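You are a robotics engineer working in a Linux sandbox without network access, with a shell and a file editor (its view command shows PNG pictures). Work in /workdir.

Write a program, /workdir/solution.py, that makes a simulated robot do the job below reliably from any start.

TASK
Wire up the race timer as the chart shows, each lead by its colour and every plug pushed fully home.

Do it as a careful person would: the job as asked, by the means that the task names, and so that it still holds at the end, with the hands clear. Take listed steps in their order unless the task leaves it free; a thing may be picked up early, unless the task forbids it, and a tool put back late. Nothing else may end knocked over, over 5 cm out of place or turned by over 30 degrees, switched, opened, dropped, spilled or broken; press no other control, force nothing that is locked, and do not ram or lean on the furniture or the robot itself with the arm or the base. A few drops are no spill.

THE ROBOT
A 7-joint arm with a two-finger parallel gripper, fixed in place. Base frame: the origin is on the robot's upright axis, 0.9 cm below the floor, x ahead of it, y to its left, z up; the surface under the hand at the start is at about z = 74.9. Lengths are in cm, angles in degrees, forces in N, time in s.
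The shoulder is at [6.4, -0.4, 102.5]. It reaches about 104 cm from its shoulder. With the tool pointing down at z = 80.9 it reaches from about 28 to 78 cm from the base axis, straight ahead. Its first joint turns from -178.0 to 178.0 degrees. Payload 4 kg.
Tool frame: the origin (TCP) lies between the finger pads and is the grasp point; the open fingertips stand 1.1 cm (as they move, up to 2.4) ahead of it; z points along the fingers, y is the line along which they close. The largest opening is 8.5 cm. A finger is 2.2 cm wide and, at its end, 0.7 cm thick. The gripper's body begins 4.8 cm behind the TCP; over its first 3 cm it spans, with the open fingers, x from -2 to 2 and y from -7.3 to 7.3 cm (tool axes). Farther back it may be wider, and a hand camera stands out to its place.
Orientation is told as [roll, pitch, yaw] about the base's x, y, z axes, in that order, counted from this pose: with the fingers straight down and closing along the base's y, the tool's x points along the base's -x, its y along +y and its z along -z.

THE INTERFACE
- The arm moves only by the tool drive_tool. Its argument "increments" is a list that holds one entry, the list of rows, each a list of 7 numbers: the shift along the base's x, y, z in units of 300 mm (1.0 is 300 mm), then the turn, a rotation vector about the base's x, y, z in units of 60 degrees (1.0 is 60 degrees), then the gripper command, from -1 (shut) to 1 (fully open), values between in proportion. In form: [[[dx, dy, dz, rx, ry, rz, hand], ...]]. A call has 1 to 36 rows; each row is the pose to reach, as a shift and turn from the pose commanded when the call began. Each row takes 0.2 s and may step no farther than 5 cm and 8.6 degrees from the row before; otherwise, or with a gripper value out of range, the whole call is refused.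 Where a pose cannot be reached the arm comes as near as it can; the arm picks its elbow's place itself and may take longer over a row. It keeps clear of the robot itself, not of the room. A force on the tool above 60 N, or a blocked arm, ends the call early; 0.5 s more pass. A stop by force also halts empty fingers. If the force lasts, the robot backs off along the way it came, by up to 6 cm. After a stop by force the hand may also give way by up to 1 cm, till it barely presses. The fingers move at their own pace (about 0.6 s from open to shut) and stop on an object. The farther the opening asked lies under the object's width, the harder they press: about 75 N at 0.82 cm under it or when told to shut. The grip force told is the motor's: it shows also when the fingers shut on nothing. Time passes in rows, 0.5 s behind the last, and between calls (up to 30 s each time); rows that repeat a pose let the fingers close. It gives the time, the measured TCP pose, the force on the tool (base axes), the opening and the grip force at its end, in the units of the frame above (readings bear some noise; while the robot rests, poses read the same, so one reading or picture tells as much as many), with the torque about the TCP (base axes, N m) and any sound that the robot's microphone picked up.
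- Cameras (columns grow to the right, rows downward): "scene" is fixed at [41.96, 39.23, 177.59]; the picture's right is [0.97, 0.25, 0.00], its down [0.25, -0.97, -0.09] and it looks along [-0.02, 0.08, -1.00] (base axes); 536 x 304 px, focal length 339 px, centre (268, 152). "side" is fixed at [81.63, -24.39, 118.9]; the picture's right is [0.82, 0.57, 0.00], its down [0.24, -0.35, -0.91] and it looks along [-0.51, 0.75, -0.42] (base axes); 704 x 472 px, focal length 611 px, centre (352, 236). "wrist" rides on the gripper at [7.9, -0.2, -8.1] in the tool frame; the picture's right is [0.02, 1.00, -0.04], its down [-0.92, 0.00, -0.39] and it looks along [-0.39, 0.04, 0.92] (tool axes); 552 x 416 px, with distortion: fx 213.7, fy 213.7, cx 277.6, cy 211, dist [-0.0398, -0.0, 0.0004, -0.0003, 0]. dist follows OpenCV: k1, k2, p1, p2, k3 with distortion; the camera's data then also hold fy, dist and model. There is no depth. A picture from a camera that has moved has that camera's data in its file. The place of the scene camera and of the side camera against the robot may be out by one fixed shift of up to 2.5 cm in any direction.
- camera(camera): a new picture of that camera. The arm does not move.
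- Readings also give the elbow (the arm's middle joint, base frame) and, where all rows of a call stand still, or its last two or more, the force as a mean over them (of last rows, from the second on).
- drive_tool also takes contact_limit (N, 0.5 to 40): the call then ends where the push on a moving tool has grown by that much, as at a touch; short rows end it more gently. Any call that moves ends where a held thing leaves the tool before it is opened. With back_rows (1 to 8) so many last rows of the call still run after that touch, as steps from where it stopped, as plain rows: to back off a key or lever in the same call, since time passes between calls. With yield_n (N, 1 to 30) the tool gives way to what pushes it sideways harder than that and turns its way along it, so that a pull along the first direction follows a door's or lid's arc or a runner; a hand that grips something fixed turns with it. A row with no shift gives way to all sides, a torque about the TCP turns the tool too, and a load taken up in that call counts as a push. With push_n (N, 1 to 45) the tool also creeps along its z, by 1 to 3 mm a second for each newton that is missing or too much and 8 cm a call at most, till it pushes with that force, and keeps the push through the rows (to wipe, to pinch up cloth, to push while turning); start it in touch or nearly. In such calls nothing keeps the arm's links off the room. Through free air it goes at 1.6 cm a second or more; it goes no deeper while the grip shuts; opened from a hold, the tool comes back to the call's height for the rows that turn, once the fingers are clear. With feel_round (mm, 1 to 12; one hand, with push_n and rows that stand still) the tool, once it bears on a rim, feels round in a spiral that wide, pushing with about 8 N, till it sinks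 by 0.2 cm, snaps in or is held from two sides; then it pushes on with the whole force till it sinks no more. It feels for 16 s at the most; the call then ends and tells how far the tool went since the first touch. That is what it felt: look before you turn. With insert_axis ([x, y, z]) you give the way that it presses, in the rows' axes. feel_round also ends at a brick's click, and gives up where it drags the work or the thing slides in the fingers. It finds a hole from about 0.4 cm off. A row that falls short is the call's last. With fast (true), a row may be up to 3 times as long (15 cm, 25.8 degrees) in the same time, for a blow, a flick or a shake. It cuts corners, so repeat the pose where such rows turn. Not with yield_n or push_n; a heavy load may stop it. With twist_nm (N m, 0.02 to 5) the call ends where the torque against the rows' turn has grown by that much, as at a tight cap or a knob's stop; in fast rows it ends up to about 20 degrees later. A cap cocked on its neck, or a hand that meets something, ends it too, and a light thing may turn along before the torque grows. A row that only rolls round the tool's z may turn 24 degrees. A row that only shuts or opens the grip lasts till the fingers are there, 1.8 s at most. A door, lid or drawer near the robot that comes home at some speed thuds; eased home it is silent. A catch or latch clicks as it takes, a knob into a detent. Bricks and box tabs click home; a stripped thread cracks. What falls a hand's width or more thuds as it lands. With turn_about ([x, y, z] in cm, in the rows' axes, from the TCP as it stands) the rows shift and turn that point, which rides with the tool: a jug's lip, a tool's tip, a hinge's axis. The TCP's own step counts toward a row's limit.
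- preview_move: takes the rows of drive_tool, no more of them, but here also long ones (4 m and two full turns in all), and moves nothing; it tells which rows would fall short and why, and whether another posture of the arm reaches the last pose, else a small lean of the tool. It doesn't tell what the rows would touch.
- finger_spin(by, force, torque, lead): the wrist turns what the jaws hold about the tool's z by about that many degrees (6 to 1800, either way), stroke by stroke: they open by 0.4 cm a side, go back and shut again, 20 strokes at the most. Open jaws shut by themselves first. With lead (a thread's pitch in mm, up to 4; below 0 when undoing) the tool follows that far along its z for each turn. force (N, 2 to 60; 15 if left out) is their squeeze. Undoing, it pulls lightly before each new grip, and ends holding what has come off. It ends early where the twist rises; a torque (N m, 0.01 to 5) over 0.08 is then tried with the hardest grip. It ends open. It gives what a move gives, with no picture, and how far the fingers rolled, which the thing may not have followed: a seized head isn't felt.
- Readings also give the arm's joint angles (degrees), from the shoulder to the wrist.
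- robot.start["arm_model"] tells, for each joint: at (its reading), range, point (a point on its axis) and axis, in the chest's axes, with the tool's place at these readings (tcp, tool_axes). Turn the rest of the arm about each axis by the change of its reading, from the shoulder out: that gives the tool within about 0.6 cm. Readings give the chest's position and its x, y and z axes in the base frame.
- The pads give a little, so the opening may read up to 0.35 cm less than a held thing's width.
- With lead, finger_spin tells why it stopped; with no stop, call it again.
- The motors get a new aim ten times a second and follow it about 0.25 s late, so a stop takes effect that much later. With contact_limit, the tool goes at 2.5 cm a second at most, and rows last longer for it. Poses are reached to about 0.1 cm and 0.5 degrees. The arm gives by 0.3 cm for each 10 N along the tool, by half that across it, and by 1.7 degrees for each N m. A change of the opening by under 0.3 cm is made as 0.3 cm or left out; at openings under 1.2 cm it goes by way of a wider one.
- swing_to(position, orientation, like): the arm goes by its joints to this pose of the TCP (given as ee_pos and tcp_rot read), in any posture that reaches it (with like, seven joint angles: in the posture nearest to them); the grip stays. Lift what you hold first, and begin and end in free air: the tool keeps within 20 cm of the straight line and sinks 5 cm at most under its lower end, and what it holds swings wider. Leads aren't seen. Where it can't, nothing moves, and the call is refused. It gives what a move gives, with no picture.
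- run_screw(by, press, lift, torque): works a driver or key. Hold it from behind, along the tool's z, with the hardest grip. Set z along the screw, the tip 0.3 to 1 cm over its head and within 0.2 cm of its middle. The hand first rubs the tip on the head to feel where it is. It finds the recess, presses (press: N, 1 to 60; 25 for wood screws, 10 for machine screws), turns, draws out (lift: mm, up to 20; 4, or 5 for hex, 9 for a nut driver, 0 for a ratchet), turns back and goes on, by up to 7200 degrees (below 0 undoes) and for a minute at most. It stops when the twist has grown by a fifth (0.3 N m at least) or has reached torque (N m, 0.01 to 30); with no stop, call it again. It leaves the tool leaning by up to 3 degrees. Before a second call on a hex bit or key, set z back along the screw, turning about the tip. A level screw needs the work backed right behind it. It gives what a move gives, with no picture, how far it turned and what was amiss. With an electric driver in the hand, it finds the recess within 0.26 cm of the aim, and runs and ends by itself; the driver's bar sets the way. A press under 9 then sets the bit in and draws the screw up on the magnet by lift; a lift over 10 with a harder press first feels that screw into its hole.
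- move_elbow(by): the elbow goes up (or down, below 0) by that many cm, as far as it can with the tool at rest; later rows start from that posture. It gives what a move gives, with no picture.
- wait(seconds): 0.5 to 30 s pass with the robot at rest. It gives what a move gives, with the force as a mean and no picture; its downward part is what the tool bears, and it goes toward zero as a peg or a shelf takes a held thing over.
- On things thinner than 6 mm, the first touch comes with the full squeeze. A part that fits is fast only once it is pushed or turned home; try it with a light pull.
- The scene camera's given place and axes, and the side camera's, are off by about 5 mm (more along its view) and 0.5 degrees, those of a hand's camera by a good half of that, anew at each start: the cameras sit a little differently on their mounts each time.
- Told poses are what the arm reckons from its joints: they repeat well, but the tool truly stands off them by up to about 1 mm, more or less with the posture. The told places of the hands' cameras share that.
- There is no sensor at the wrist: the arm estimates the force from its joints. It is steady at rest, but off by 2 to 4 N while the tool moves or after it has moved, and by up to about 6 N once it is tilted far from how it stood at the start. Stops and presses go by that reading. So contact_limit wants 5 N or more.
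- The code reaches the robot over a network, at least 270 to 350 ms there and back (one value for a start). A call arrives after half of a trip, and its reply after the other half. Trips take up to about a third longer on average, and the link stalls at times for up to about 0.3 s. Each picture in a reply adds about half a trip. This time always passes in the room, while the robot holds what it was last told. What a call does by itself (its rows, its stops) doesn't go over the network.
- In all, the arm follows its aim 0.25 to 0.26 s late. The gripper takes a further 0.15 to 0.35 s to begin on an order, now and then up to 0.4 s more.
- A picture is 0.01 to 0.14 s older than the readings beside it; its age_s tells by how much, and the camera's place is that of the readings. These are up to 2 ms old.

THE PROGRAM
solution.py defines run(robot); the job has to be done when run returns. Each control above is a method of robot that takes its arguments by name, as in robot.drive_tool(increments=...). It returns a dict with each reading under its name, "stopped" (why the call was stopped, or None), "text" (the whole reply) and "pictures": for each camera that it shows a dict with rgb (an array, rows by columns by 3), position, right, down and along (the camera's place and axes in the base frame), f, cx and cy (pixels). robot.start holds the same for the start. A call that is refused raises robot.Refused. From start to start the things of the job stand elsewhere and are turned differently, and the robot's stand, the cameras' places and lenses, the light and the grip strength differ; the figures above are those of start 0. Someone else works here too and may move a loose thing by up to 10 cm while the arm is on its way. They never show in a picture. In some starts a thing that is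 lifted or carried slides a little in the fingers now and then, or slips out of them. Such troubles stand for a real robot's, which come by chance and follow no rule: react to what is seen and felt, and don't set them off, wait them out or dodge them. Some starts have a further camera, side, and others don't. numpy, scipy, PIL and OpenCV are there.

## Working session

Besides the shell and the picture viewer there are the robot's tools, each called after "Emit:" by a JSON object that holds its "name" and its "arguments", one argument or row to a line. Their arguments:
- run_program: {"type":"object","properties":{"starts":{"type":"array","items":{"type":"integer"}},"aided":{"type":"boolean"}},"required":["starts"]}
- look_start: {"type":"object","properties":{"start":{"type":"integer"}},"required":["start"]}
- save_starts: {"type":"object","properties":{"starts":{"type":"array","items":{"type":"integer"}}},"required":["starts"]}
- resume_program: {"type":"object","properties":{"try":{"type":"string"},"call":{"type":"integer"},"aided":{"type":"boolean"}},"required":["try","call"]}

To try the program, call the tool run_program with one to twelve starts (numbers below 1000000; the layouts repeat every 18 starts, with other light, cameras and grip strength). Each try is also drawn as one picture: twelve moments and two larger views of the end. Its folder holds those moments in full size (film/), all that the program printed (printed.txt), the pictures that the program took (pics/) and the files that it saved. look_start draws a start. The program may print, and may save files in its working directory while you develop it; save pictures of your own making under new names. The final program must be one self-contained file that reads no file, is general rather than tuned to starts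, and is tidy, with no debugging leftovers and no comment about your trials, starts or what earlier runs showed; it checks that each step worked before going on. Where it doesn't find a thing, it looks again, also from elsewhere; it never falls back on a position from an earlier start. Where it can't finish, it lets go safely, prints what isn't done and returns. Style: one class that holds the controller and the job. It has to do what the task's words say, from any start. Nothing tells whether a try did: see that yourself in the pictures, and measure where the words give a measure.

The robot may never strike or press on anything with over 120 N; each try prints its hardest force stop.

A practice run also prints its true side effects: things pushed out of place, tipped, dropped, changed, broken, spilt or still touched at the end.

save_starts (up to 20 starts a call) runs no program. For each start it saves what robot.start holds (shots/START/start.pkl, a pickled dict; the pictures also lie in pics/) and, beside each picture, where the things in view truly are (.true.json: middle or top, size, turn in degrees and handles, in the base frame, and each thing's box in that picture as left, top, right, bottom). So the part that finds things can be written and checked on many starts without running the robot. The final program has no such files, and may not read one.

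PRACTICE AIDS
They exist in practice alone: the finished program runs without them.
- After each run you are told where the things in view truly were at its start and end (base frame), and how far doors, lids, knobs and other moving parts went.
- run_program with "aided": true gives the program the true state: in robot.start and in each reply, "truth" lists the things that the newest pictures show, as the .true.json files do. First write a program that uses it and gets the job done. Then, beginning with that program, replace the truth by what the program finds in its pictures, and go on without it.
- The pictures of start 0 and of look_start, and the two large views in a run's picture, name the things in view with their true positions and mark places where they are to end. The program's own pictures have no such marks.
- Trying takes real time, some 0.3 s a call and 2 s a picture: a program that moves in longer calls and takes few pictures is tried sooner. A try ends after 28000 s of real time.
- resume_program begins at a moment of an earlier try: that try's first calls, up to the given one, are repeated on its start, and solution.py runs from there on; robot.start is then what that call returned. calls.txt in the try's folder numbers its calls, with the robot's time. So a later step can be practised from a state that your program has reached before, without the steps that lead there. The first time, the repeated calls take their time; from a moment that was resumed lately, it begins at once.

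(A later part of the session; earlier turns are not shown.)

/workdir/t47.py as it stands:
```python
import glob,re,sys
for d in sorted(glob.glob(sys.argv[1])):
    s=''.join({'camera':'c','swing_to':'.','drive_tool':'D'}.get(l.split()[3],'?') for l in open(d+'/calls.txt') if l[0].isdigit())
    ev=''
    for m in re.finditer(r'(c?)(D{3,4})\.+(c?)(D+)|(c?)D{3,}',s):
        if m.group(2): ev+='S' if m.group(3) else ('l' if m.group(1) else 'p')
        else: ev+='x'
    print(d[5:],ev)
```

Emit:
{"name": "run_program", "arguments": {
  "starts": [5016,5017,5018,5019,5020,5021,114529,286740,431876,655102,770413,908237]
}}

```text
start 5016: the program ran to its end; ended at 1036 s after 464 calls; force stops 0; side effects: none; picture: runs/047_start5016/film.png
truly, at the start (base frame, cm): yellow timer lead middle [33.4, 52.9, 75.3]; yellow plug middle [27.5, 59.8, 75.7], turned -103.0 degrees; yellow plug middle [28.4, 45.2, 75.7], turned -71.0 degrees; green timer lead middle [30.1, 62.2, 75.2]; green plug middle [15.0, 63.2, 75.7], turned -19.0 degrees; green plug middle [41.3, 44.6, 75.7], turned 6.0 degrees; red timer lead middle [61.7, 22.5, 75.2]; red plug middle [62.5, 9.1, 75.7], turned -90.0 degrees; red plug middle [45.6, 25.6, 75.7], turned -42.0 degrees; blue timer lead middle [53.2, 20.5, 75.3]; blue plug middle [53.9, 12.5, 75.7], turned -35.0 degrees; blue plug middle [45.6, 17.9, 75.7], turned -32.0 degrees
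truly, at the end (base frame, cm): yellow timer lead middle [20.1, 42.9, 86.5]; yellow plug middle [17.3, 46.4, 80.5], turned 27.0 degrees; yellow plug middle [22.8, 38.1, 80.5], turned 23.0 degrees; green timer lead middle [15.8, 42.3, 89.3]; green plug middle [11.8, 54.8, 79.5], turned 84.0 degrees; green plug middle [25.7, 33.6, 79.5], turned 69.0 degrees; red timer lead middle [45.5, 7.5, 85.2]; red plug middle [50.7, -4.6, 79.5], turned -56.0 degrees; red plug middle [36.8, 16.6, 79.5], turned -117.0 degrees; blue timer lead middle [42.7, 7.6, 86.7]; blue plug middle [45.2, 3.8, 80.3], turned 179.0 degrees; blue plug middle [39.8, 12.2, 80.3], turned -167.0 degrees

start 5017: the program ran to its end; ended at 1341 s after 604 calls; force stops 0; side effects: none; picture: runs/047_start5017/film.png
truly, at the start (base frame, cm): yellow timer lead middle [59.7, 28.9, 74.5]; yellow plug middle [54.2, 28.8, 74.9], turned -25.0 degrees; yellow plug middle [55.7, 24.0, 74.9], turned -95.0 degrees; green timer lead middle [73.4, 16.0, 74.5]; green plug middle [74.3, 27.3, 74.9], turned -83.0 degrees; green plug middle [60.4, 4.5, 74.9], turned -68.0 degrees; red timer lead middle [56.1, -25.9, 74.4]; red plug middle [45.0, -32.7, 74.9], turned -137.0 degrees; red plug middle [50.4, -8.0, 74.9], turned -123.0 degrees; blue timer lead middle [54.8, -22.2, 74.5]; blue plug middle [51.0, -27.7, 74.9], turned -92.0 degrees; blue plug middle [46.6, -16.4, 74.9], turned -110.0 degrees; wiring chart middle [79.0, -7.5, 88.0], turned -94.0 degrees
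truly, at the end (base frame, cm): yellow timer lead middle [44.8, 25.0, 85.6]; yellow plug middle [45.5, 29.8, 79.6], turned -16.0 degrees; yellow plug middle [43.5, 19.8, 79.6], turned -2.0 degrees; green timer lead middle [45.2, 25.3, 84.4]; green plug middle [47.5, 39.6, 78.7], turned -121.0 degrees; green plug middle [42.4, 14.6, 78.7], turned -121.0 degrees; red timer lead middle [33.5, -16.8, 88.1]; red plug middle [33.4, -30.0, 78.7], turned -91.0 degrees; red plug middle [38.4, -5.0, 78.7], turned -151.0 degrees; blue timer lead middle [37.3, -15.7, 85.5]; blue plug middle [35.4, -20.2, 79.4], turned 180.0 degrees; blue plug middle [37.4, -10.2, 79.4], turned -172.0 degrees

start 5018: the program ran to its end; ended at 1069 s after 482 calls; force stops 0; side effects: none; picture: runs/047_start5018/film.png
truly, at the start (base frame, cm): yellow timer lead middle [54.3, 25.4, 74.5]; yellow plug middle [45.9, 28.9, 75.0], turned -80.0 degrees; yellow plug middle [52.2, 17.1, 75.0], turned -56.0 degrees; green timer lead middle [66.4, 22.0, 74.8]; green plug middle [58.4, 36.4, 75.0], turned -70.0 degrees; green plug middle [57.5, 10.1, 75.0], turned -94.0 degrees; red timer lead middle [58.1, -3.4, 74.5]; red plug middle [49.4, -18.1, 75.0], turned -87.0 degrees; red plug middle [47.7, 10.9, 75.0], turned -87.0 degrees; blue timer lead middle [59.2, -9.0, 74.8]; blue plug middle [53.5, -13.5, 75.0], turned -102.0 degrees; blue plug middle [52.4, -3.9, 75.0], turned -91.0 degrees; wiring chart middle [78.6, 19.5, 88.2], turned -83.0 degrees
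truly, at the end (base frame, cm): yellow timer lead middle [36.7, 33.9, 86.1]; yellow plug middle [36.2, 38.2, 79.9], turned -2.0 degrees; yellow plug middle [36.7, 28.7, 79.9], turned 3.0 degrees; green timer lead middle [39.5, 33.9, 85.2]; green plug middle [35.6, 48.2, 78.9], turned -52.0 degrees; green plug middle [37.0, 23.3, 78.9], turned -102.0 degrees; red timer lead middle [39.8, -10.6, 83.9]; red plug middle [39.5, -22.7, 78.9], turned -77.0 degrees; red plug middle [38.1, 2.3, 78.9], turned -142.0 degrees; blue timer lead middle [39.7, -7.8, 85.8]; blue plug middle [39.0, -12.7, 79.7], turned -171.0 degrees; blue plug middle [38.4, -3.2, 79.7], turned 27.0 degrees

start 5019: the program ran to its end; ended at 1286 s after 595 calls; force stops 0; side effects: none; picture: runs/047_start5019/film.png
truly, at the start (base frame, cm): yellow timer lead middle [50.9, 43.1, 74.8]; yellow plug middle [42.0, 39.9, 75.1], turned -54.0 degrees; yellow plug middle [51.0, 38.2, 75.1], turned -62.0 degrees; green timer lead middle [52.9, 50.6, 74.6]; green plug middle [40.6, 54.6, 75.1], turned -28.0 degrees; green plug middle [59.6, 31.9, 75.1], turned -5.0 degrees; red timer lead middle [56.0, 13.4, 74.6]; red plug middle [66.0, -5.5, 75.1], turned 11.0 degrees; red plug middle [45.5, 17.8, 75.1], turned 6.0 degrees; blue timer lead middle [59.6, -6.8, 74.7]; blue plug middle [53.2, -10.4, 75.1], turned -113.0 degrees; blue plug middle [54.2, -0.6, 75.1], turned -96.0 degrees
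truly, at the end (base frame, cm): yellow timer lead middle [34.2, 39.1, 85.9]; yellow plug middle [32.6, 43.6, 79.9], turned 9.0 degrees; yellow plug middle [34.2, 33.6, 79.9], turned 53.0 degrees; green timer lead middle [35.1, 41.6, 85.1]; green plug middle [30.7, 53.4, 78.9], turned -45.0 degrees; green plug middle [35.1, 28.3, 78.9], turned 25.0 degrees; red timer lead middle [41.5, -4.0, 83.3]; red plug middle [43.0, -16.5, 78.9], turned -65.0 degrees; red plug middle [38.6, 8.5, 78.9], turned -130.0 degrees; blue timer lead middle [40.6, -2.0, 85.8]; blue plug middle [41.3, -6.7, 79.6], turned -160.0 degrees; blue plug middle [39.5, 3.3, 79.6], turned -160.0 degrees

start 5020: the program ran to its end; ended at 1100 s after 511 calls; force stops 0; side effects: none; picture: runs/047_start5020/film.png
truly, at the start (base frame, cm): yellow timer lead middle [29.4, 71.7, 73.9]; yellow plug middle [21.5, 66.4, 74.3], turned -27.0 degrees; yellow plug middle [35.9, 66.2, 74.3], turned 6.0 degrees; green timer lead middle [33.2, 71.0, 74.2]; green plug middle [17.4, 68.5, 74.3], turned -22.0 degrees; green plug middle [40.9, 57.5, 74.5], turned -17.0 degrees; red timer lead middle [66.1, 30.1, 74.1]; red plug middle [66.9, 12.5, 74.3], turned -52.0 degrees; red plug middle [50.3, 38.0, 74.3], turned -78.0 degrees; blue timer lead middle [64.4, 31.1, 74.2]; blue plug middle [59.9, 23.0, 74.3], turned -44.0 degrees; blue plug middle [58.3, 32.0, 74.3], turned -55.0 degrees
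truly, at the end (base frame, cm): yellow timer lead middle [19.9, 53.1, 85.0]; yellow plug middle [16.7, 56.9, 79.0], turned 4.0 degrees; yellow plug middle [23.2, 48.8, 79.0], turned 28.0 degrees; green timer lead middle [21.5, 55.8, 84.4]; green plug middle [10.5, 64.6, 78.0], turned -31.0 degrees; green plug middle [26.5, 44.7, 78.0], turned -66.0 degrees; red timer lead middle [47.3, 20.7, 87.8]; red plug middle [55.0, 9.3, 78.0], turned -46.0 degrees; red plug middle [38.9, 29.3, 78.0], turned -102.0 degrees; blue timer lead middle [46.6, 21.6, 84.8]; blue plug middle [48.7, 17.1, 78.8], turned -106.0 degrees; blue plug middle [42.2, 25.2, 78.8], turned -132.0 degrees

start 5021: the program ran to its end; ended at 1146 s after 513 calls; force stops 0; side effects: none; picture: runs/047_start5021/film.png
truly, at the start (base frame, cm): yellow timer lead middle [15.2, 63.7, 74.1]; yellow plug middle [7.1, 62.7, 74.5], turned -37.0 degrees; yellow plug middle [15.0, 56.8, 74.5], turned -61.0 degrees; green timer lead middle [23.0, 78.5, 74.1]; green plug middle [5.4, 81.1, 74.5], turned -47.0 degrees; green plug middle [25.8, 64.1, 74.5], turned -39.0 degrees; red timer lead middle [47.9, 51.0, 74.0]; red plug middle [58.7, 37.9, 74.5], turned 2.0 degrees; red plug middle [29.8, 53.4, 74.5], turned -42.0 degrees; blue timer lead middle [48.2, 40.9, 74.1]; blue plug middle [46.9, 36.6, 74.5], turned -72.0 degrees; blue plug middle [40.1, 37.2, 74.5], turned -44.0 degrees
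truly, at the end (base frame, cm): yellow timer lead middle [5.2, 55.5, 85.5]; yellow plug middle [1.4, 58.4, 79.4], turned 20.0 degrees; yellow plug middle [9.2, 52.2, 79.4], turned 42.0 degrees; green timer lead middle [5.8, 58.3, 87.6]; green plug middle [-6.5, 64.6, 78.4], turned -4.0 degrees; green plug middle [13.4, 49.0, 78.4], turned 12.0 degrees; red timer lead middle [39.9, 26.6, 86.0]; red plug middle [49.4, 20.7, 78.5], turned -32.0 degrees; red plug middle [29.5, 36.3, 78.4], turned -79.0 degrees; blue timer lead middle [38.5, 30.3, 85.4]; blue plug middle [41.5, 26.9, 79.1], turned -93.0 degrees; blue plug middle [33.7, 33.0, 79.1], turned -113.0 degrees

start 114529: the program ran to its end; ended at 1334 s after 593 calls; force stops 0; side effects: none; picture: runs/047_start114529/film.png
truly, at the start (base frame, cm): yellow timer lead middle [59.7, 29.1, 74.5]; yellow plug middle [53.1, 30.8, 74.9], turned -48.0 degrees; yellow plug middle [55.8, 23.7, 74.9], turned -92.0 degrees; green timer lead middle [73.1, 16.1, 74.5]; green plug middle [74.0, 27.6, 74.9], turned -84.0 degrees; green plug middle [59.5, 4.4, 74.9], turned -66.0 degrees; red timer lead middle [56.2, -25.6, 74.4]; red plug middle [45.0, -32.7, 74.9], turned -137.0 degrees; red plug middle [50.3, -8.9, 74.9], turned -111.0 degrees; blue timer lead middle [54.4, -22.0, 74.5]; blue plug middle [50.7, -28.7, 74.9], turned -78.0 degrees; blue plug middle [46.3, -16.3, 74.9], turned -105.0 degrees
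truly, at the end (base frame, cm): yellow timer lead middle [44.7, 25.0, 85.6]; yellow plug middle [45.5, 29.8, 79.6], turned -16.0 degrees; yellow plug middle [43.5, 19.8, 79.6], turned -1.0 degrees; green timer lead middle [45.1, 25.2, 84.4]; green plug middle [47.5, 39.6, 78.7], turned -121.0 degrees; green plug middle [42.4, 14.6, 78.7], turned -121.0 degrees; red timer lead middle [33.7, -16.8, 88.2]; red plug middle [33.4, -30.0, 78.7], turned -91.0 degrees; red plug middle [38.4, -5.0, 78.7], turned -156.0 degrees; blue timer lead middle [37.3, -15.4, 85.5]; blue plug middle [35.4, -20.2, 79.4], turned 180.0 degrees; blue plug middle [37.4, -10.2, 79.4], turned -86.0 degrees

start 286740: the program ran to its end; ended at 1216 s after 547 calls; force stops 0; side effects: none; picture: runs/047_start286740/film.png
truly, at the start (base frame, cm): yellow timer lead middle [41.4, 62.4, 75.4]; yellow plug middle [33.5, 61.3, 75.7], turned -32.0 degrees; yellow plug middle [42.6, 54.2, 75.7], turned -37.0 degrees; green timer lead middle [33.9, 68.5, 75.2]; green plug middle [17.9, 66.9, 75.7], turned -24.0 degrees; green plug middle [38.0, 55.8, 75.7], turned -69.0 degrees; red timer lead middle [63.5, 40.8, 75.4]; red plug middle [68.0, 24.1, 75.7], turned -42.0 degrees; red plug middle [46.7, 45.2, 75.7], turned -44.0 degrees; blue timer lead middle [58.7, 39.4, 75.3]; blue plug middle [62.7, 35.3, 75.7], turned -9.0 degrees; blue plug middle [55.3, 30.9, 75.7], turned 1.0 degrees
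truly, at the end (base frame, cm): yellow timer lead middle [19.2, 54.8, 86.8]; yellow plug middle [15.7, 57.9, 80.6], turned 2.0 degrees; yellow plug middle [22.8, 51.3, 80.6], turned 37.0 degrees; green timer lead middle [18.1, 57.9, 89.5]; green plug middle [8.4, 64.7, 79.6], turned -3.0 degrees; green plug middle [26.8, 47.6, 79.6], turned 7.0 degrees; red timer lead middle [52.0, 24.3, 89.5]; red plug middle [60.4, 16.4, 79.6], turned -53.0 degrees; red plug middle [42.0, 33.5, 79.6], turned -83.0 degrees; blue timer lead middle [49.4, 26.6, 86.8]; blue plug middle [53.1, 23.2, 80.4], turned 31.0 degrees; blue plug middle [46.0, 29.7, 80.4], turned 37.0 degrees

start 431876: the program ran to its end; ended at 1033 s after 487 calls; force stops 0; side effects: none; picture: runs/047_start431876/film.png
truly, at the start (base frame, cm): yellow timer lead middle [39.9, 65.6, 74.6]; yellow plug middle [33.5, 65.5, 75.0], turned -22.0 degrees; yellow plug middle [37.9, 59.8, 75.0], turned -89.0 degrees; green timer lead middle [42.9, 61.3, 74.6]; green plug middle [32.3, 78.5, 75.0], turned -117.0 degrees; green plug middle [37.1, 49.3, 75.0], turned -113.0 degrees; red timer lead middle [68.3, 27.9, 74.6]; red plug middle [69.1, 11.0, 75.0], turned -68.0 degrees; red plug middle [53.2, 34.8, 75.0], turned -49.0 degrees; blue timer lead middle [59.0, 27.4, 74.6]; blue plug middle [57.0, 21.2, 75.0], turned -86.0 degrees; blue plug middle [50.7, 28.7, 75.0], turned -53.0 degrees
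truly, at the end (base frame, cm): yellow timer lead middle [25.1, 52.6, 85.6]; yellow plug middle [21.9, 57.1, 79.7], turned -117.0 degrees; yellow plug middle [27.3, 48.1, 79.7], turned -104.0 degrees; green timer lead middle [25.5, 56.3, 87.6]; green plug middle [16.6, 65.6, 78.7], turned -57.0 degrees; green plug middle [30.0, 43.7, 78.7], turned -80.0 degrees; red timer lead middle [47.3, 16.7, 83.4]; red plug middle [53.6, 5.0, 78.7], turned -49.0 degrees; red plug middle [40.3, 26.9, 78.7], turned -99.0 degrees; blue timer lead middle [45.9, 18.0, 85.6]; blue plug middle [48.4, 13.5, 79.5], turned -114.0 degrees; blue plug middle [43.0, 22.5, 79.5], turned -137.0 degrees

start 655102: the program ran to its end; ended at 978 s after 471 calls; force stops 0; side effects: none; picture: runs/047_start655102/film.png
truly, at the start (base frame, cm): yellow timer lead middle [58.1, 8.4, 73.7]; yellow plug middle [53.8, 15.6, 74.1], turned -108.0 degrees; yellow plug middle [51.5, 5.4, 74.1], turned -119.0 degrees; green timer lead middle [65.9, 14.0, 73.6]; green plug middle [50.2, 20.1, 74.1], turned -59.0 degrees; green plug middle [63.4, -1.6, 74.1], turned -69.0 degrees; red timer lead middle [62.3, -27.8, 73.6]; red plug middle [55.0, -38.6, 74.1], turned -128.0 degrees; red plug middle [56.8, -7.1, 74.1], turned -143.0 degrees; blue timer lead middle [60.5, -20.1, 73.9]; blue plug middle [55.0, -27.4, 74.1], turned -76.0 degrees; blue plug middle [54.7, -15.0, 74.1], turned -78.0 degrees; wiring chart middle [78.5, -17.2, 86.2], turned -102.0 degrees
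truly, at the end (base frame, cm): yellow timer lead middle [40.8, 18.6, 84.6]; yellow plug middle [40.7, 23.5, 78.7], turned -8.0 degrees; yellow plug middle [40.2, 13.0, 78.7], turned -2.0 degrees; green timer lead middle [37.7, 20.4, 86.1]; green plug middle [41.1, 33.4, 77.8], turned -82.0 degrees; green plug middle [40.0, 7.8, 77.8], turned -22.0 degrees; red timer lead middle [35.4, -23.9, 85.5]; red plug middle [38.0, -37.5, 77.8], turned -108.0 degrees; red plug middle [39.1, -11.9, 77.8], turned -162.0 degrees; blue timer lead middle [39.0, -22.6, 84.6]; blue plug middle [38.4, -27.5, 78.5], turned -177.0 degrees; blue plug middle [38.9, -17.0, 78.5], turned -172.0 degrees

start 770413: the program ran to its end; ended at 1085 s after 481 calls; force stops 0; side effects: none; picture: runs/047_start770413/film.png
truly, at the start (base frame, cm): yellow timer lead middle [59.7, 29.0, 74.5]; yellow plug middle [53.4, 29.9, 74.9], turned -40.0 degrees; yellow plug middle [55.9, 23.6, 74.9], turned -91.0 degrees; green timer lead middle [73.0, 16.0, 74.5]; green plug middle [74.0, 27.6, 74.9], turned -84.0 degrees; green plug middle [59.4, 4.4, 74.9], turned -66.0 degrees; red timer lead middle [56.2, -25.6, 74.4]; red plug middle [44.9, -32.8, 74.9], turned -137.0 degrees; red plug middle [50.4, -8.8, 74.9], turned -112.0 degrees; blue timer lead middle [54.4, -22.0, 74.5]; blue plug middle [50.7, -28.8, 74.9], turned -78.0 degrees; blue plug middle [46.4, -16.3, 74.9], turned -105.0 degrees; wiring chart middle [79.0, -7.5, 88.0], turned -94.0 degrees
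truly, at the end (base frame, cm): yellow timer lead middle [44.9, 24.9, 85.6]; yellow plug middle [45.5, 29.8, 79.6], turned -16.0 degrees; yellow plug middle [43.5, 19.7, 79.7], turned -17.0 degrees; green timer lead middle [45.1, 25.2, 84.4]; green plug middle [47.5, 39.6, 78.7], turned -121.0 degrees; green plug middle [42.4, 14.6, 78.7], turned -121.0 degrees; red timer lead middle [33.8, -16.9, 88.3]; red plug middle [33.4, -30.0, 78.7], turned -91.0 degrees; red plug middle [38.5, -5.0, 78.7], turned -156.0 degrees; blue timer lead middle [37.3, -15.4, 85.5]; blue plug middle [35.4, -20.2, 79.4], turned 179.0 degrees; blue plug middle [37.4, -10.1, 79.4], turned -91.0 degrees

start 908237: the program ran to its end; ended at 1380 s after 598 calls; force stops 0; side effects: none; picture: runs/047_start908237/film.png
truly, at the start (base frame, cm): yellow timer lead middle [33.6, 64.5, 73.9]; yellow plug middle [25.4, 59.2, 74.3], turned -47.0 degrees; yellow plug middle [36.2, 59.2, 74.3], turned -29.0 degrees; green timer lead middle [44.4, 64.2, 73.8]; green plug middle [28.3, 67.1, 74.3], turned -41.0 degrees; green plug middle [46.4, 47.4, 74.3], turned -53.0 degrees; red timer lead middle [59.3, 29.1, 73.9]; red plug middle [63.3, 13.8, 74.3], turned -50.0 degrees; red plug middle [43.9, 29.2, 74.3], turned -17.0 degrees; blue timer lead middle [56.7, 31.6, 73.9]; blue plug middle [50.1, 28.4, 74.3], turned -117.0 degrees; blue plug middle [52.5, 39.7, 74.3], turned -130.0 degrees
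truly, at the end (base frame, cm): yellow timer lead middle [19.2, 52.2, 85.1]; yellow plug middle [16.3, 56.4, 79.1], turned 0.0 degrees; yellow plug middle [22.2, 48.0, 79.1], turned 24.0 degrees; green timer lead middle [20.4, 56.5, 87.3]; green plug middle [10.5, 64.7, 78.1], turned -46.0 degrees; green plug middle [25.1, 43.8, 78.1], turned -70.0 degrees; red timer lead middle [41.2, 14.9, 86.1]; red plug middle [51.2, 6.4, 78.1], turned -45.0 degrees; red plug middle [36.6, 27.3, 78.1], turned -95.0 degrees; blue timer lead middle [43.3, 19.4, 84.9]; blue plug middle [45.5, 14.6, 78.9], turned -111.0 degrees; blue plug middle [39.7, 23.0, 78.8], turned -51.0 degrees
```

```bash
cd /workdir; cat > t62.py <<'E'
import numpy as np
T='''5004 15.7 57.9 80.6 22.8 51.3 80.6 8.4 64.7 79.6 26.8 47.6 79.6 60.4 16.4 79.6 42.0 33.5 79.6 53.1 23.2 80.4 46.1 29.7 80.4
5005 10.2 53.4 79.5 18.1 47.0 79.6 2.4 59.6 78.6 22.2 43.7 78.6 57.7 15.1 78.6 38.0 31.0 78.6 49.9 21.4 79.3 42.2 27.7 79.3
5006 21.9 57.1 79.7 27.3 48.1 79.7 16.7 65.6 78.7 30.0 43.7 78.7 53.6 5.0 78.7 40.3 26.9 78.7 48.4 13.5 79.5 43.0 22.4 79.5
5007 12.9 53.7 80.4 20.8 47.9 80.4 4.8 59.7 79.4 25.1 44.7 79.4 61.9 17.4 79.4 41.6 32.5 79.4 53.8 23.4 80.1 45.9 29.2 80.1
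5008 15.3 61.2 79.7 22.0 53.6 79.7 8.7 68.8 78.7 25.4 49.5 78.7 55.3 15.1 78.7 38.6 34.3 78.7 48.7 22.7 79.4 42.1 30.3 79.4
5009 21.4 44.9 79.7 26.8 36.9 79.8 15.8 53.2 78.7 29.9 32.5 78.7 55.8 -5.5 78.7 41.7 15.2 78.7 50.1 2.7 79.5 44.8 10.6 79.5
5010 13.6 57.8 80.5 21.0 51.9 80.5 5.6 63.9 79.5 25.4 48.6 79.5 61.8 20.5 79.5 42.0 35.8 79.5 53.9 26.6 80.3 46.3 32.4 80.2
5011 36.1 48.3 78.7 42.0 39.4 78.7 30.6 56.6 77.7 44.9 35.2 77.7 70.0 -2.4 77.7 55.7 19.0 77.7 64.5 5.9 78.5 58.5 14.7 78.5
5012 7.3 53.5 80.2 15.4 47.7 80.2 -0.8 59.3 79.2 19.7 44.6 79.2 56.9 18.0 79.2 36.3 32.7 79.2 48.8 23.8 80.0 40.7 29.6 80.0
5013 23.9 52.3 78.7 31.2 45.2 78.8 16.8 59.4 77.8 34.9 41.6 77.8 67.5 9.6 77.8 49.4 27.4 77.8 60.4 16.6 78.5 53.1 23.7 78.5
5014 40.7 23.4 78.7 40.2 13.0 78.7 41.2 33.4 77.8 40.0 7.8 77.8 37.9 -37.5 77.8 39.1 -11.9 77.8 38.4 -27.5 78.5 38.9 -17.0 78.5
5015 16.3 56.4 79.1 22.2 48.0 79.1 10.5 64.6 78.1 25.1 43.8 78.1 51.2 6.4 78.1 36.6 27.3 78.1 45.5 14.6 78.8 39.6 23.0 78.9
5016 17.3 46.4 80.5 22.8 38.1 80.5 11.8 54.8 79.5 25.7 33.6 79.5 50.7 -4.6 79.5 36.8 16.6 79.5 45.2 3.8 80.3 39.8 12.2 80.3
5017 45.5 29.8 79.6 43.5 19.8 79.6 47.5 39.6 78.7 42.4 14.6 78.7 33.4 -30.0 78.7 38.4 -5.0 78.7 35.4 -20.2 79.4 37.4 -10.2 79.4
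5018 36.2 38.2 79.9 36.7 28.7 79.9 35.6 48.2 78.9 37.0 23.3 78.9 39.5 -22.7 78.9 38.1 2.3 78.9 39.0 -12.7 79.7 38.4 -3.2 79.7
5019 32.6 43.6 79.9 34.2 33.6 79.9 30.7 53.4 78.9 35.1 28.3 78.9 43.0 -16.5 78.9 38.6 8.5 78.9 41.3 -6.7 79.6 39.5 3.3 79.6
5020 16.7 56.9 79.0 23.2 48.8 79.0 10.5 64.6 78.0 26.5 44.7 78.0 55.0 9.3 78.0 38.9 29.3 78.0 48.7 17.1 78.8 42.2 25.2 78.8
5021 1.4 58.4 79.4 9.2 52.2 79.4 -6.5 64.6 78.4 13.4 49.0 78.4 49.4 20.7 78.5 29.5 36.3 78.4 41.5 26.9 79.1 33.7 33.0 79.1
114529 45.5 29.8 79.6 43.5 19.8 79.6 47.5 39.6 78.7 42.4 14.6 78.7 33.4 -30.0 78.7 38.4 -5.0 78.7 35.4 -20.2 79.4 37.4 -10.2 79.4
286740 15.7 57.9 80.6 22.8 51.3 80.6 8.4 64.7 79.6 26.8 47.6 79.6 60.4 16.4 79.6 42.0 33.5 79.6 53.1 23.2 80.4 46.0 29.7 80.4
431876 21.9 57.1 79.7 27.3 48.1 79.7 16.6 65.6 78.7 30.0 43.7 78.7 53.6 5.0 78.7 40.3 26.9 78.7 48.4 13.5 79.5 43.0 22.5 79.5
655102 40.7 23.5 78.7 40.2 13.0 78.7 41.1 33.4 77.8 40.0 7.8 77.8 38.0 -37.5 77.8 39.1 -11.9 77.8 38.4 -27.5 78.5 38.9 -17.0 78.5
770413 45.5 29.8 79.6 43.5 19.7 79.7 47.5 39.6 78.7 42.4 14.6 78.7 33.4 -30.0 78.7 38.5 -5.0 78.7 35.4 -20.2 79.4 37.4 -10.1 79.4
908237 16.3 56.4 79.1 22.2 48.0 79.1 10.5 64.7 78.1 25.1 43.8 78.1 51.2 6.4 78.1 36.6 27.3 78.1 45.5 14.6 78.9 39.7 23.0 78.8'''
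np.set_printoptions(precision=1,suppress=True,linewidth=200)
for l in T.split('\n'):
    k,*v=l.split(); P=np.array(v,float).reshape(8,3); m=P[:,:2].mean(0); w=P[2,:2]-P[4,:2]; w/=np.linalg.norm(w)
    print('%6s L%02d'%(k,int(k)%18),(P[:,:2]-m)@w,'off %.2f'%np.abs((P[:,:2]-m)@[w[1],-w[0]]).max(),'dz',P[:,2]-P[2:6,2].min())
E
python3 t62.py; cat runs/04[67]_*/printed.txt | wc -c; python3 t47.py 'runs/04[67]*'; python3 t47.py 'runs/04[67]*' | grep -vc ' SSSSSSSS$'; cmp solution.py old/final5.py && cmp solution.py runs/047_start5016/solution.py && echo final is the tested file
```

```text
  5004 L00 [ 25.5  15.8  35.5  10.4 -35.5 -10.3 -25.5 -15.9] off 0.02 dz [1.  1.  0.  0.  0.  0.  0.8 0.8]
  5005 L01 [ 25.5  15.4  35.5  10.1 -35.5 -10.2 -25.4 -15.5] off 0.07 dz [0.9 1.  0.  0.  0.  0.  0.7 0.7]
  5006 L02 [ 25.5  15.   35.5   9.9 -35.5  -9.8 -25.5 -15.1] off 0.04 dz [1.  1.  0.  0.  0.  0.  0.8 0.8]
  5007 L03 [ 25.4  15.6  35.5  10.3 -35.5 -10.2 -25.5 -15.7] off 0.05 dz [1.  1.  0.  0.  0.  0.  0.7 0.7]
  5008 L04 [ 25.5  15.4  35.6  10.  -35.5 -10.1 -25.5 -15.4] off 0.08 dz [1.  1.  0.  0.  0.  0.  0.7 0.7]
  5009 L05 [ 25.5  15.9  35.5  10.5 -35.5 -10.4 -25.5 -16. ] off 0.06 dz [1.  1.1 0.  0.  0.  0.  0.8 0.8]
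  5010 L06 [ 25.5  16.   35.5  10.5 -35.5 -10.5 -25.5 -16. ] off 0.08 dz [1.  1.  0.  0.  0.  0.  0.8 0.7]
  5011 L07 [ 25.5  14.8  35.5   9.7 -35.5  -9.7 -25.5 -14.9] off 0.05 dz [1.  1.  0.  0.  0.  0.  0.8 0.8]
  5012 L08 [ 25.5  15.5  35.5  10.2 -35.5 -10.2 -25.5 -15.6] off 0.03 dz [1.  1.  0.  0.  0.  0.  0.8 0.8]
  5013 L09 [ 25.5  15.3  35.6  10.2 -35.5 -10.1 -25.5 -15.4] off 0.07 dz [0.9 1.  0.  0.  0.  0.  0.7 0.7]
  5014 L10 [ 25.5  15.1  35.5   9.8 -35.5  -9.9 -25.5 -15. ] off 0.05 dz [0.9 0.9 0.  0.  0.  0.  0.7 0.7]
  5015 L11 [ 25.5  15.2  35.5  10.1 -35.5 -10.  -25.5 -15.3] off 0.05 dz [1.  1.  0.  0.  0.  0.  0.7 0.8]
  5016 L12 [ 25.5  15.5  35.5  10.1 -35.5 -10.2 -25.5 -15.5] off 0.07 dz [1.  1.  0.  0.  0.  0.  0.8 0.8]
  5017 L13 [ 25.5  15.3  35.5  10.  -35.5 -10.  -25.5 -15.3] off 0.05 dz [0.9 0.9 0.  0.  0.  0.  0.7 0.7]
  5018 L14 [ 25.5  16.   35.5  10.6 -35.5 -10.5 -25.5 -16. ] off 0.04 dz [1.  1.  0.  0.  0.  0.  0.8 0.8]
  5019 L15 [ 25.5  15.4  35.5  10.  -35.5 -10.1 -25.5 -15.4] off 0.15 dz [1.  1.  0.  0.  0.  0.  0.7 0.7]
  5020 L16 [ 25.6  15.2  35.4   9.9 -35.5  -9.9 -25.5 -15.1] off 0.01 dz [1.  1.  0.  0.  0.  0.  0.8 0.8]
  5021 L17 [ 25.5  15.5  35.5  10.3 -35.5 -10.2 -25.5 -15.6] off 0.05 dz [1.  1.  0.  0.  0.1 0.  0.7 0.7]
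114529 L13 [ 25.5  15.3  35.5  10.  -35.5 -10.  -25.5 -15.3] off 0.05 dz [0.9 0.9 0.  0.  0.  0.  0.7 0.7]
286740 L00 [ 25.5  15.8  35.5  10.4 -35.5 -10.4 -25.5 -15.9] off 0.05 dz [1.  1.  0.  0.  0.  0.  0.8 0.8]
431876 L02 [ 25.5  15.   35.5   9.8 -35.5  -9.9 -25.5 -15. ] off 0.06 dz [1.  1.  0.  0.  0.  0.  0.8 0.8]
655102 L10 [ 25.6  15.   35.5   9.8 -35.5  -9.9 -25.5 -15. ] off 0.04 dz [0.9 0.9 0.  0.  0.  0.  0.7 0.7]
770413 L13 [ 25.5  15.2  35.5  10.  -35.5 -10.  -25.5 -15.2] off 0.03 dz [0.9 1.  0.  0.  0.  0.  0.7 0.7]
908237 L11 [ 25.5  15.2  35.6  10.1 -35.5 -10.  -25.5 -15.3] off 0.06 dz [1.  1.  0.  0.  0.  0.  0.8 0.7]
0
046_start5004 SSSxpSSSSS
046_start5005 SSSSSSSSx
046_start5006 SSSSSSSS
046_start5007 SSSSSSSS
046_start5008 SpSlSSlSSSS
046_start5009 SSSxSxSSSxpS
046_start5010 SpSlSSSSSSx
046_start5011 SpSxSxSSSSS
046_start5012 SSSSxSSSS
046_start5013 SxSSpSSSlSS
046_start5014 SSSSxSSSS
046_start5015 SSxSSxSSSS
047_start114529 SSSSSSSSx
047_start286740 SpSxSSSSSS
047_start431876 SSSSSSSS
047_start5016 SSSpSSSSS
047_start5017 SSSSSSSSx
047_start5018 SSSSSSSS
047_start5019 SSSSSSSSx
047_start5020 lSSSSSSSS
047_start5021 SSSSSSlSS
047_start655102 SSSSSSSS
047_start770413 SSxSSSSSS
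047_start908237 SpSxSSSSSS
19
final is the tested file
```

View /workdir/runs/047_start908237/film.png

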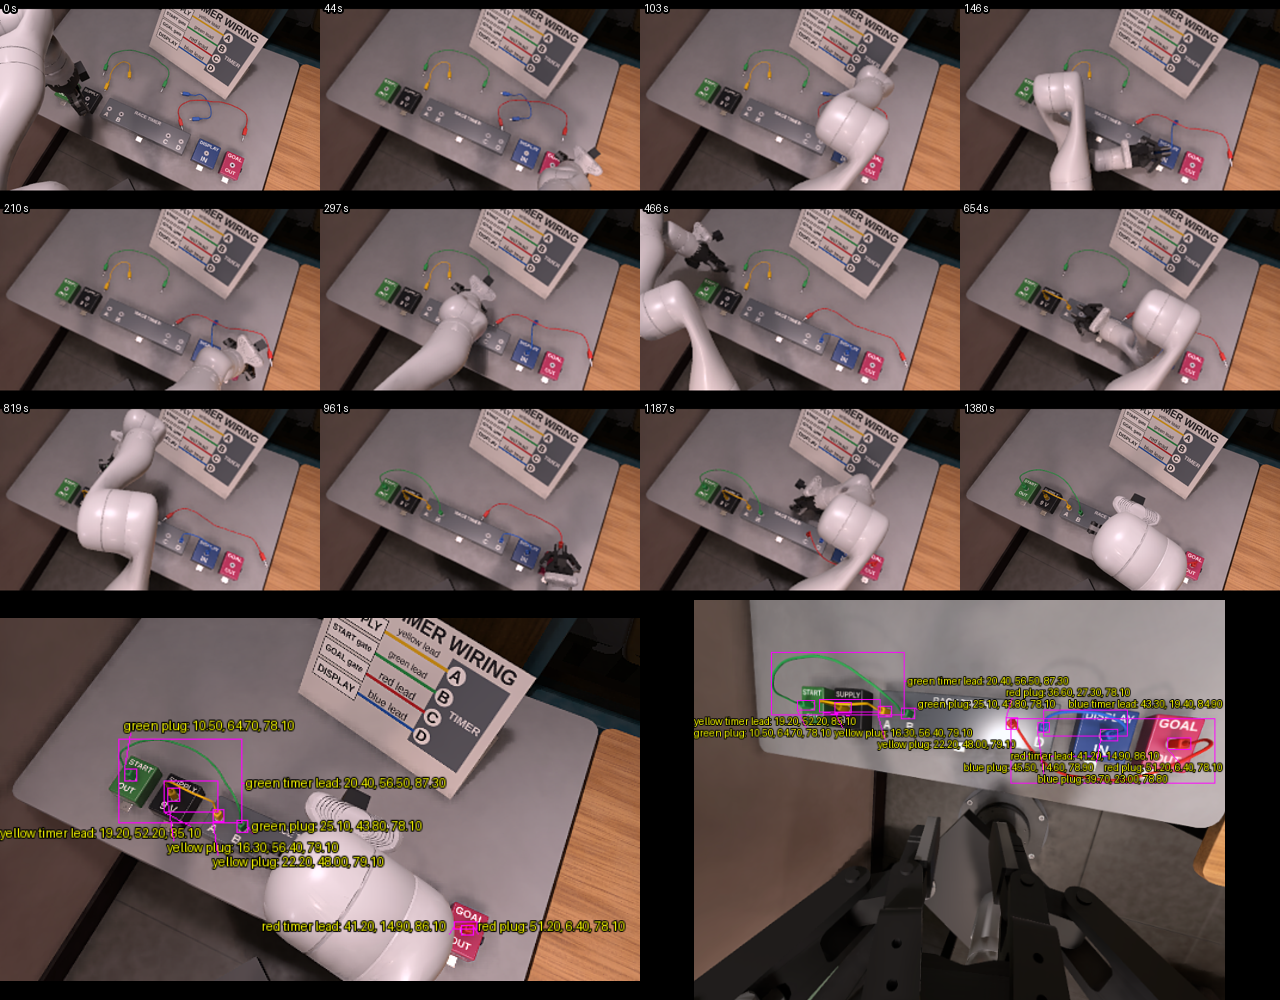

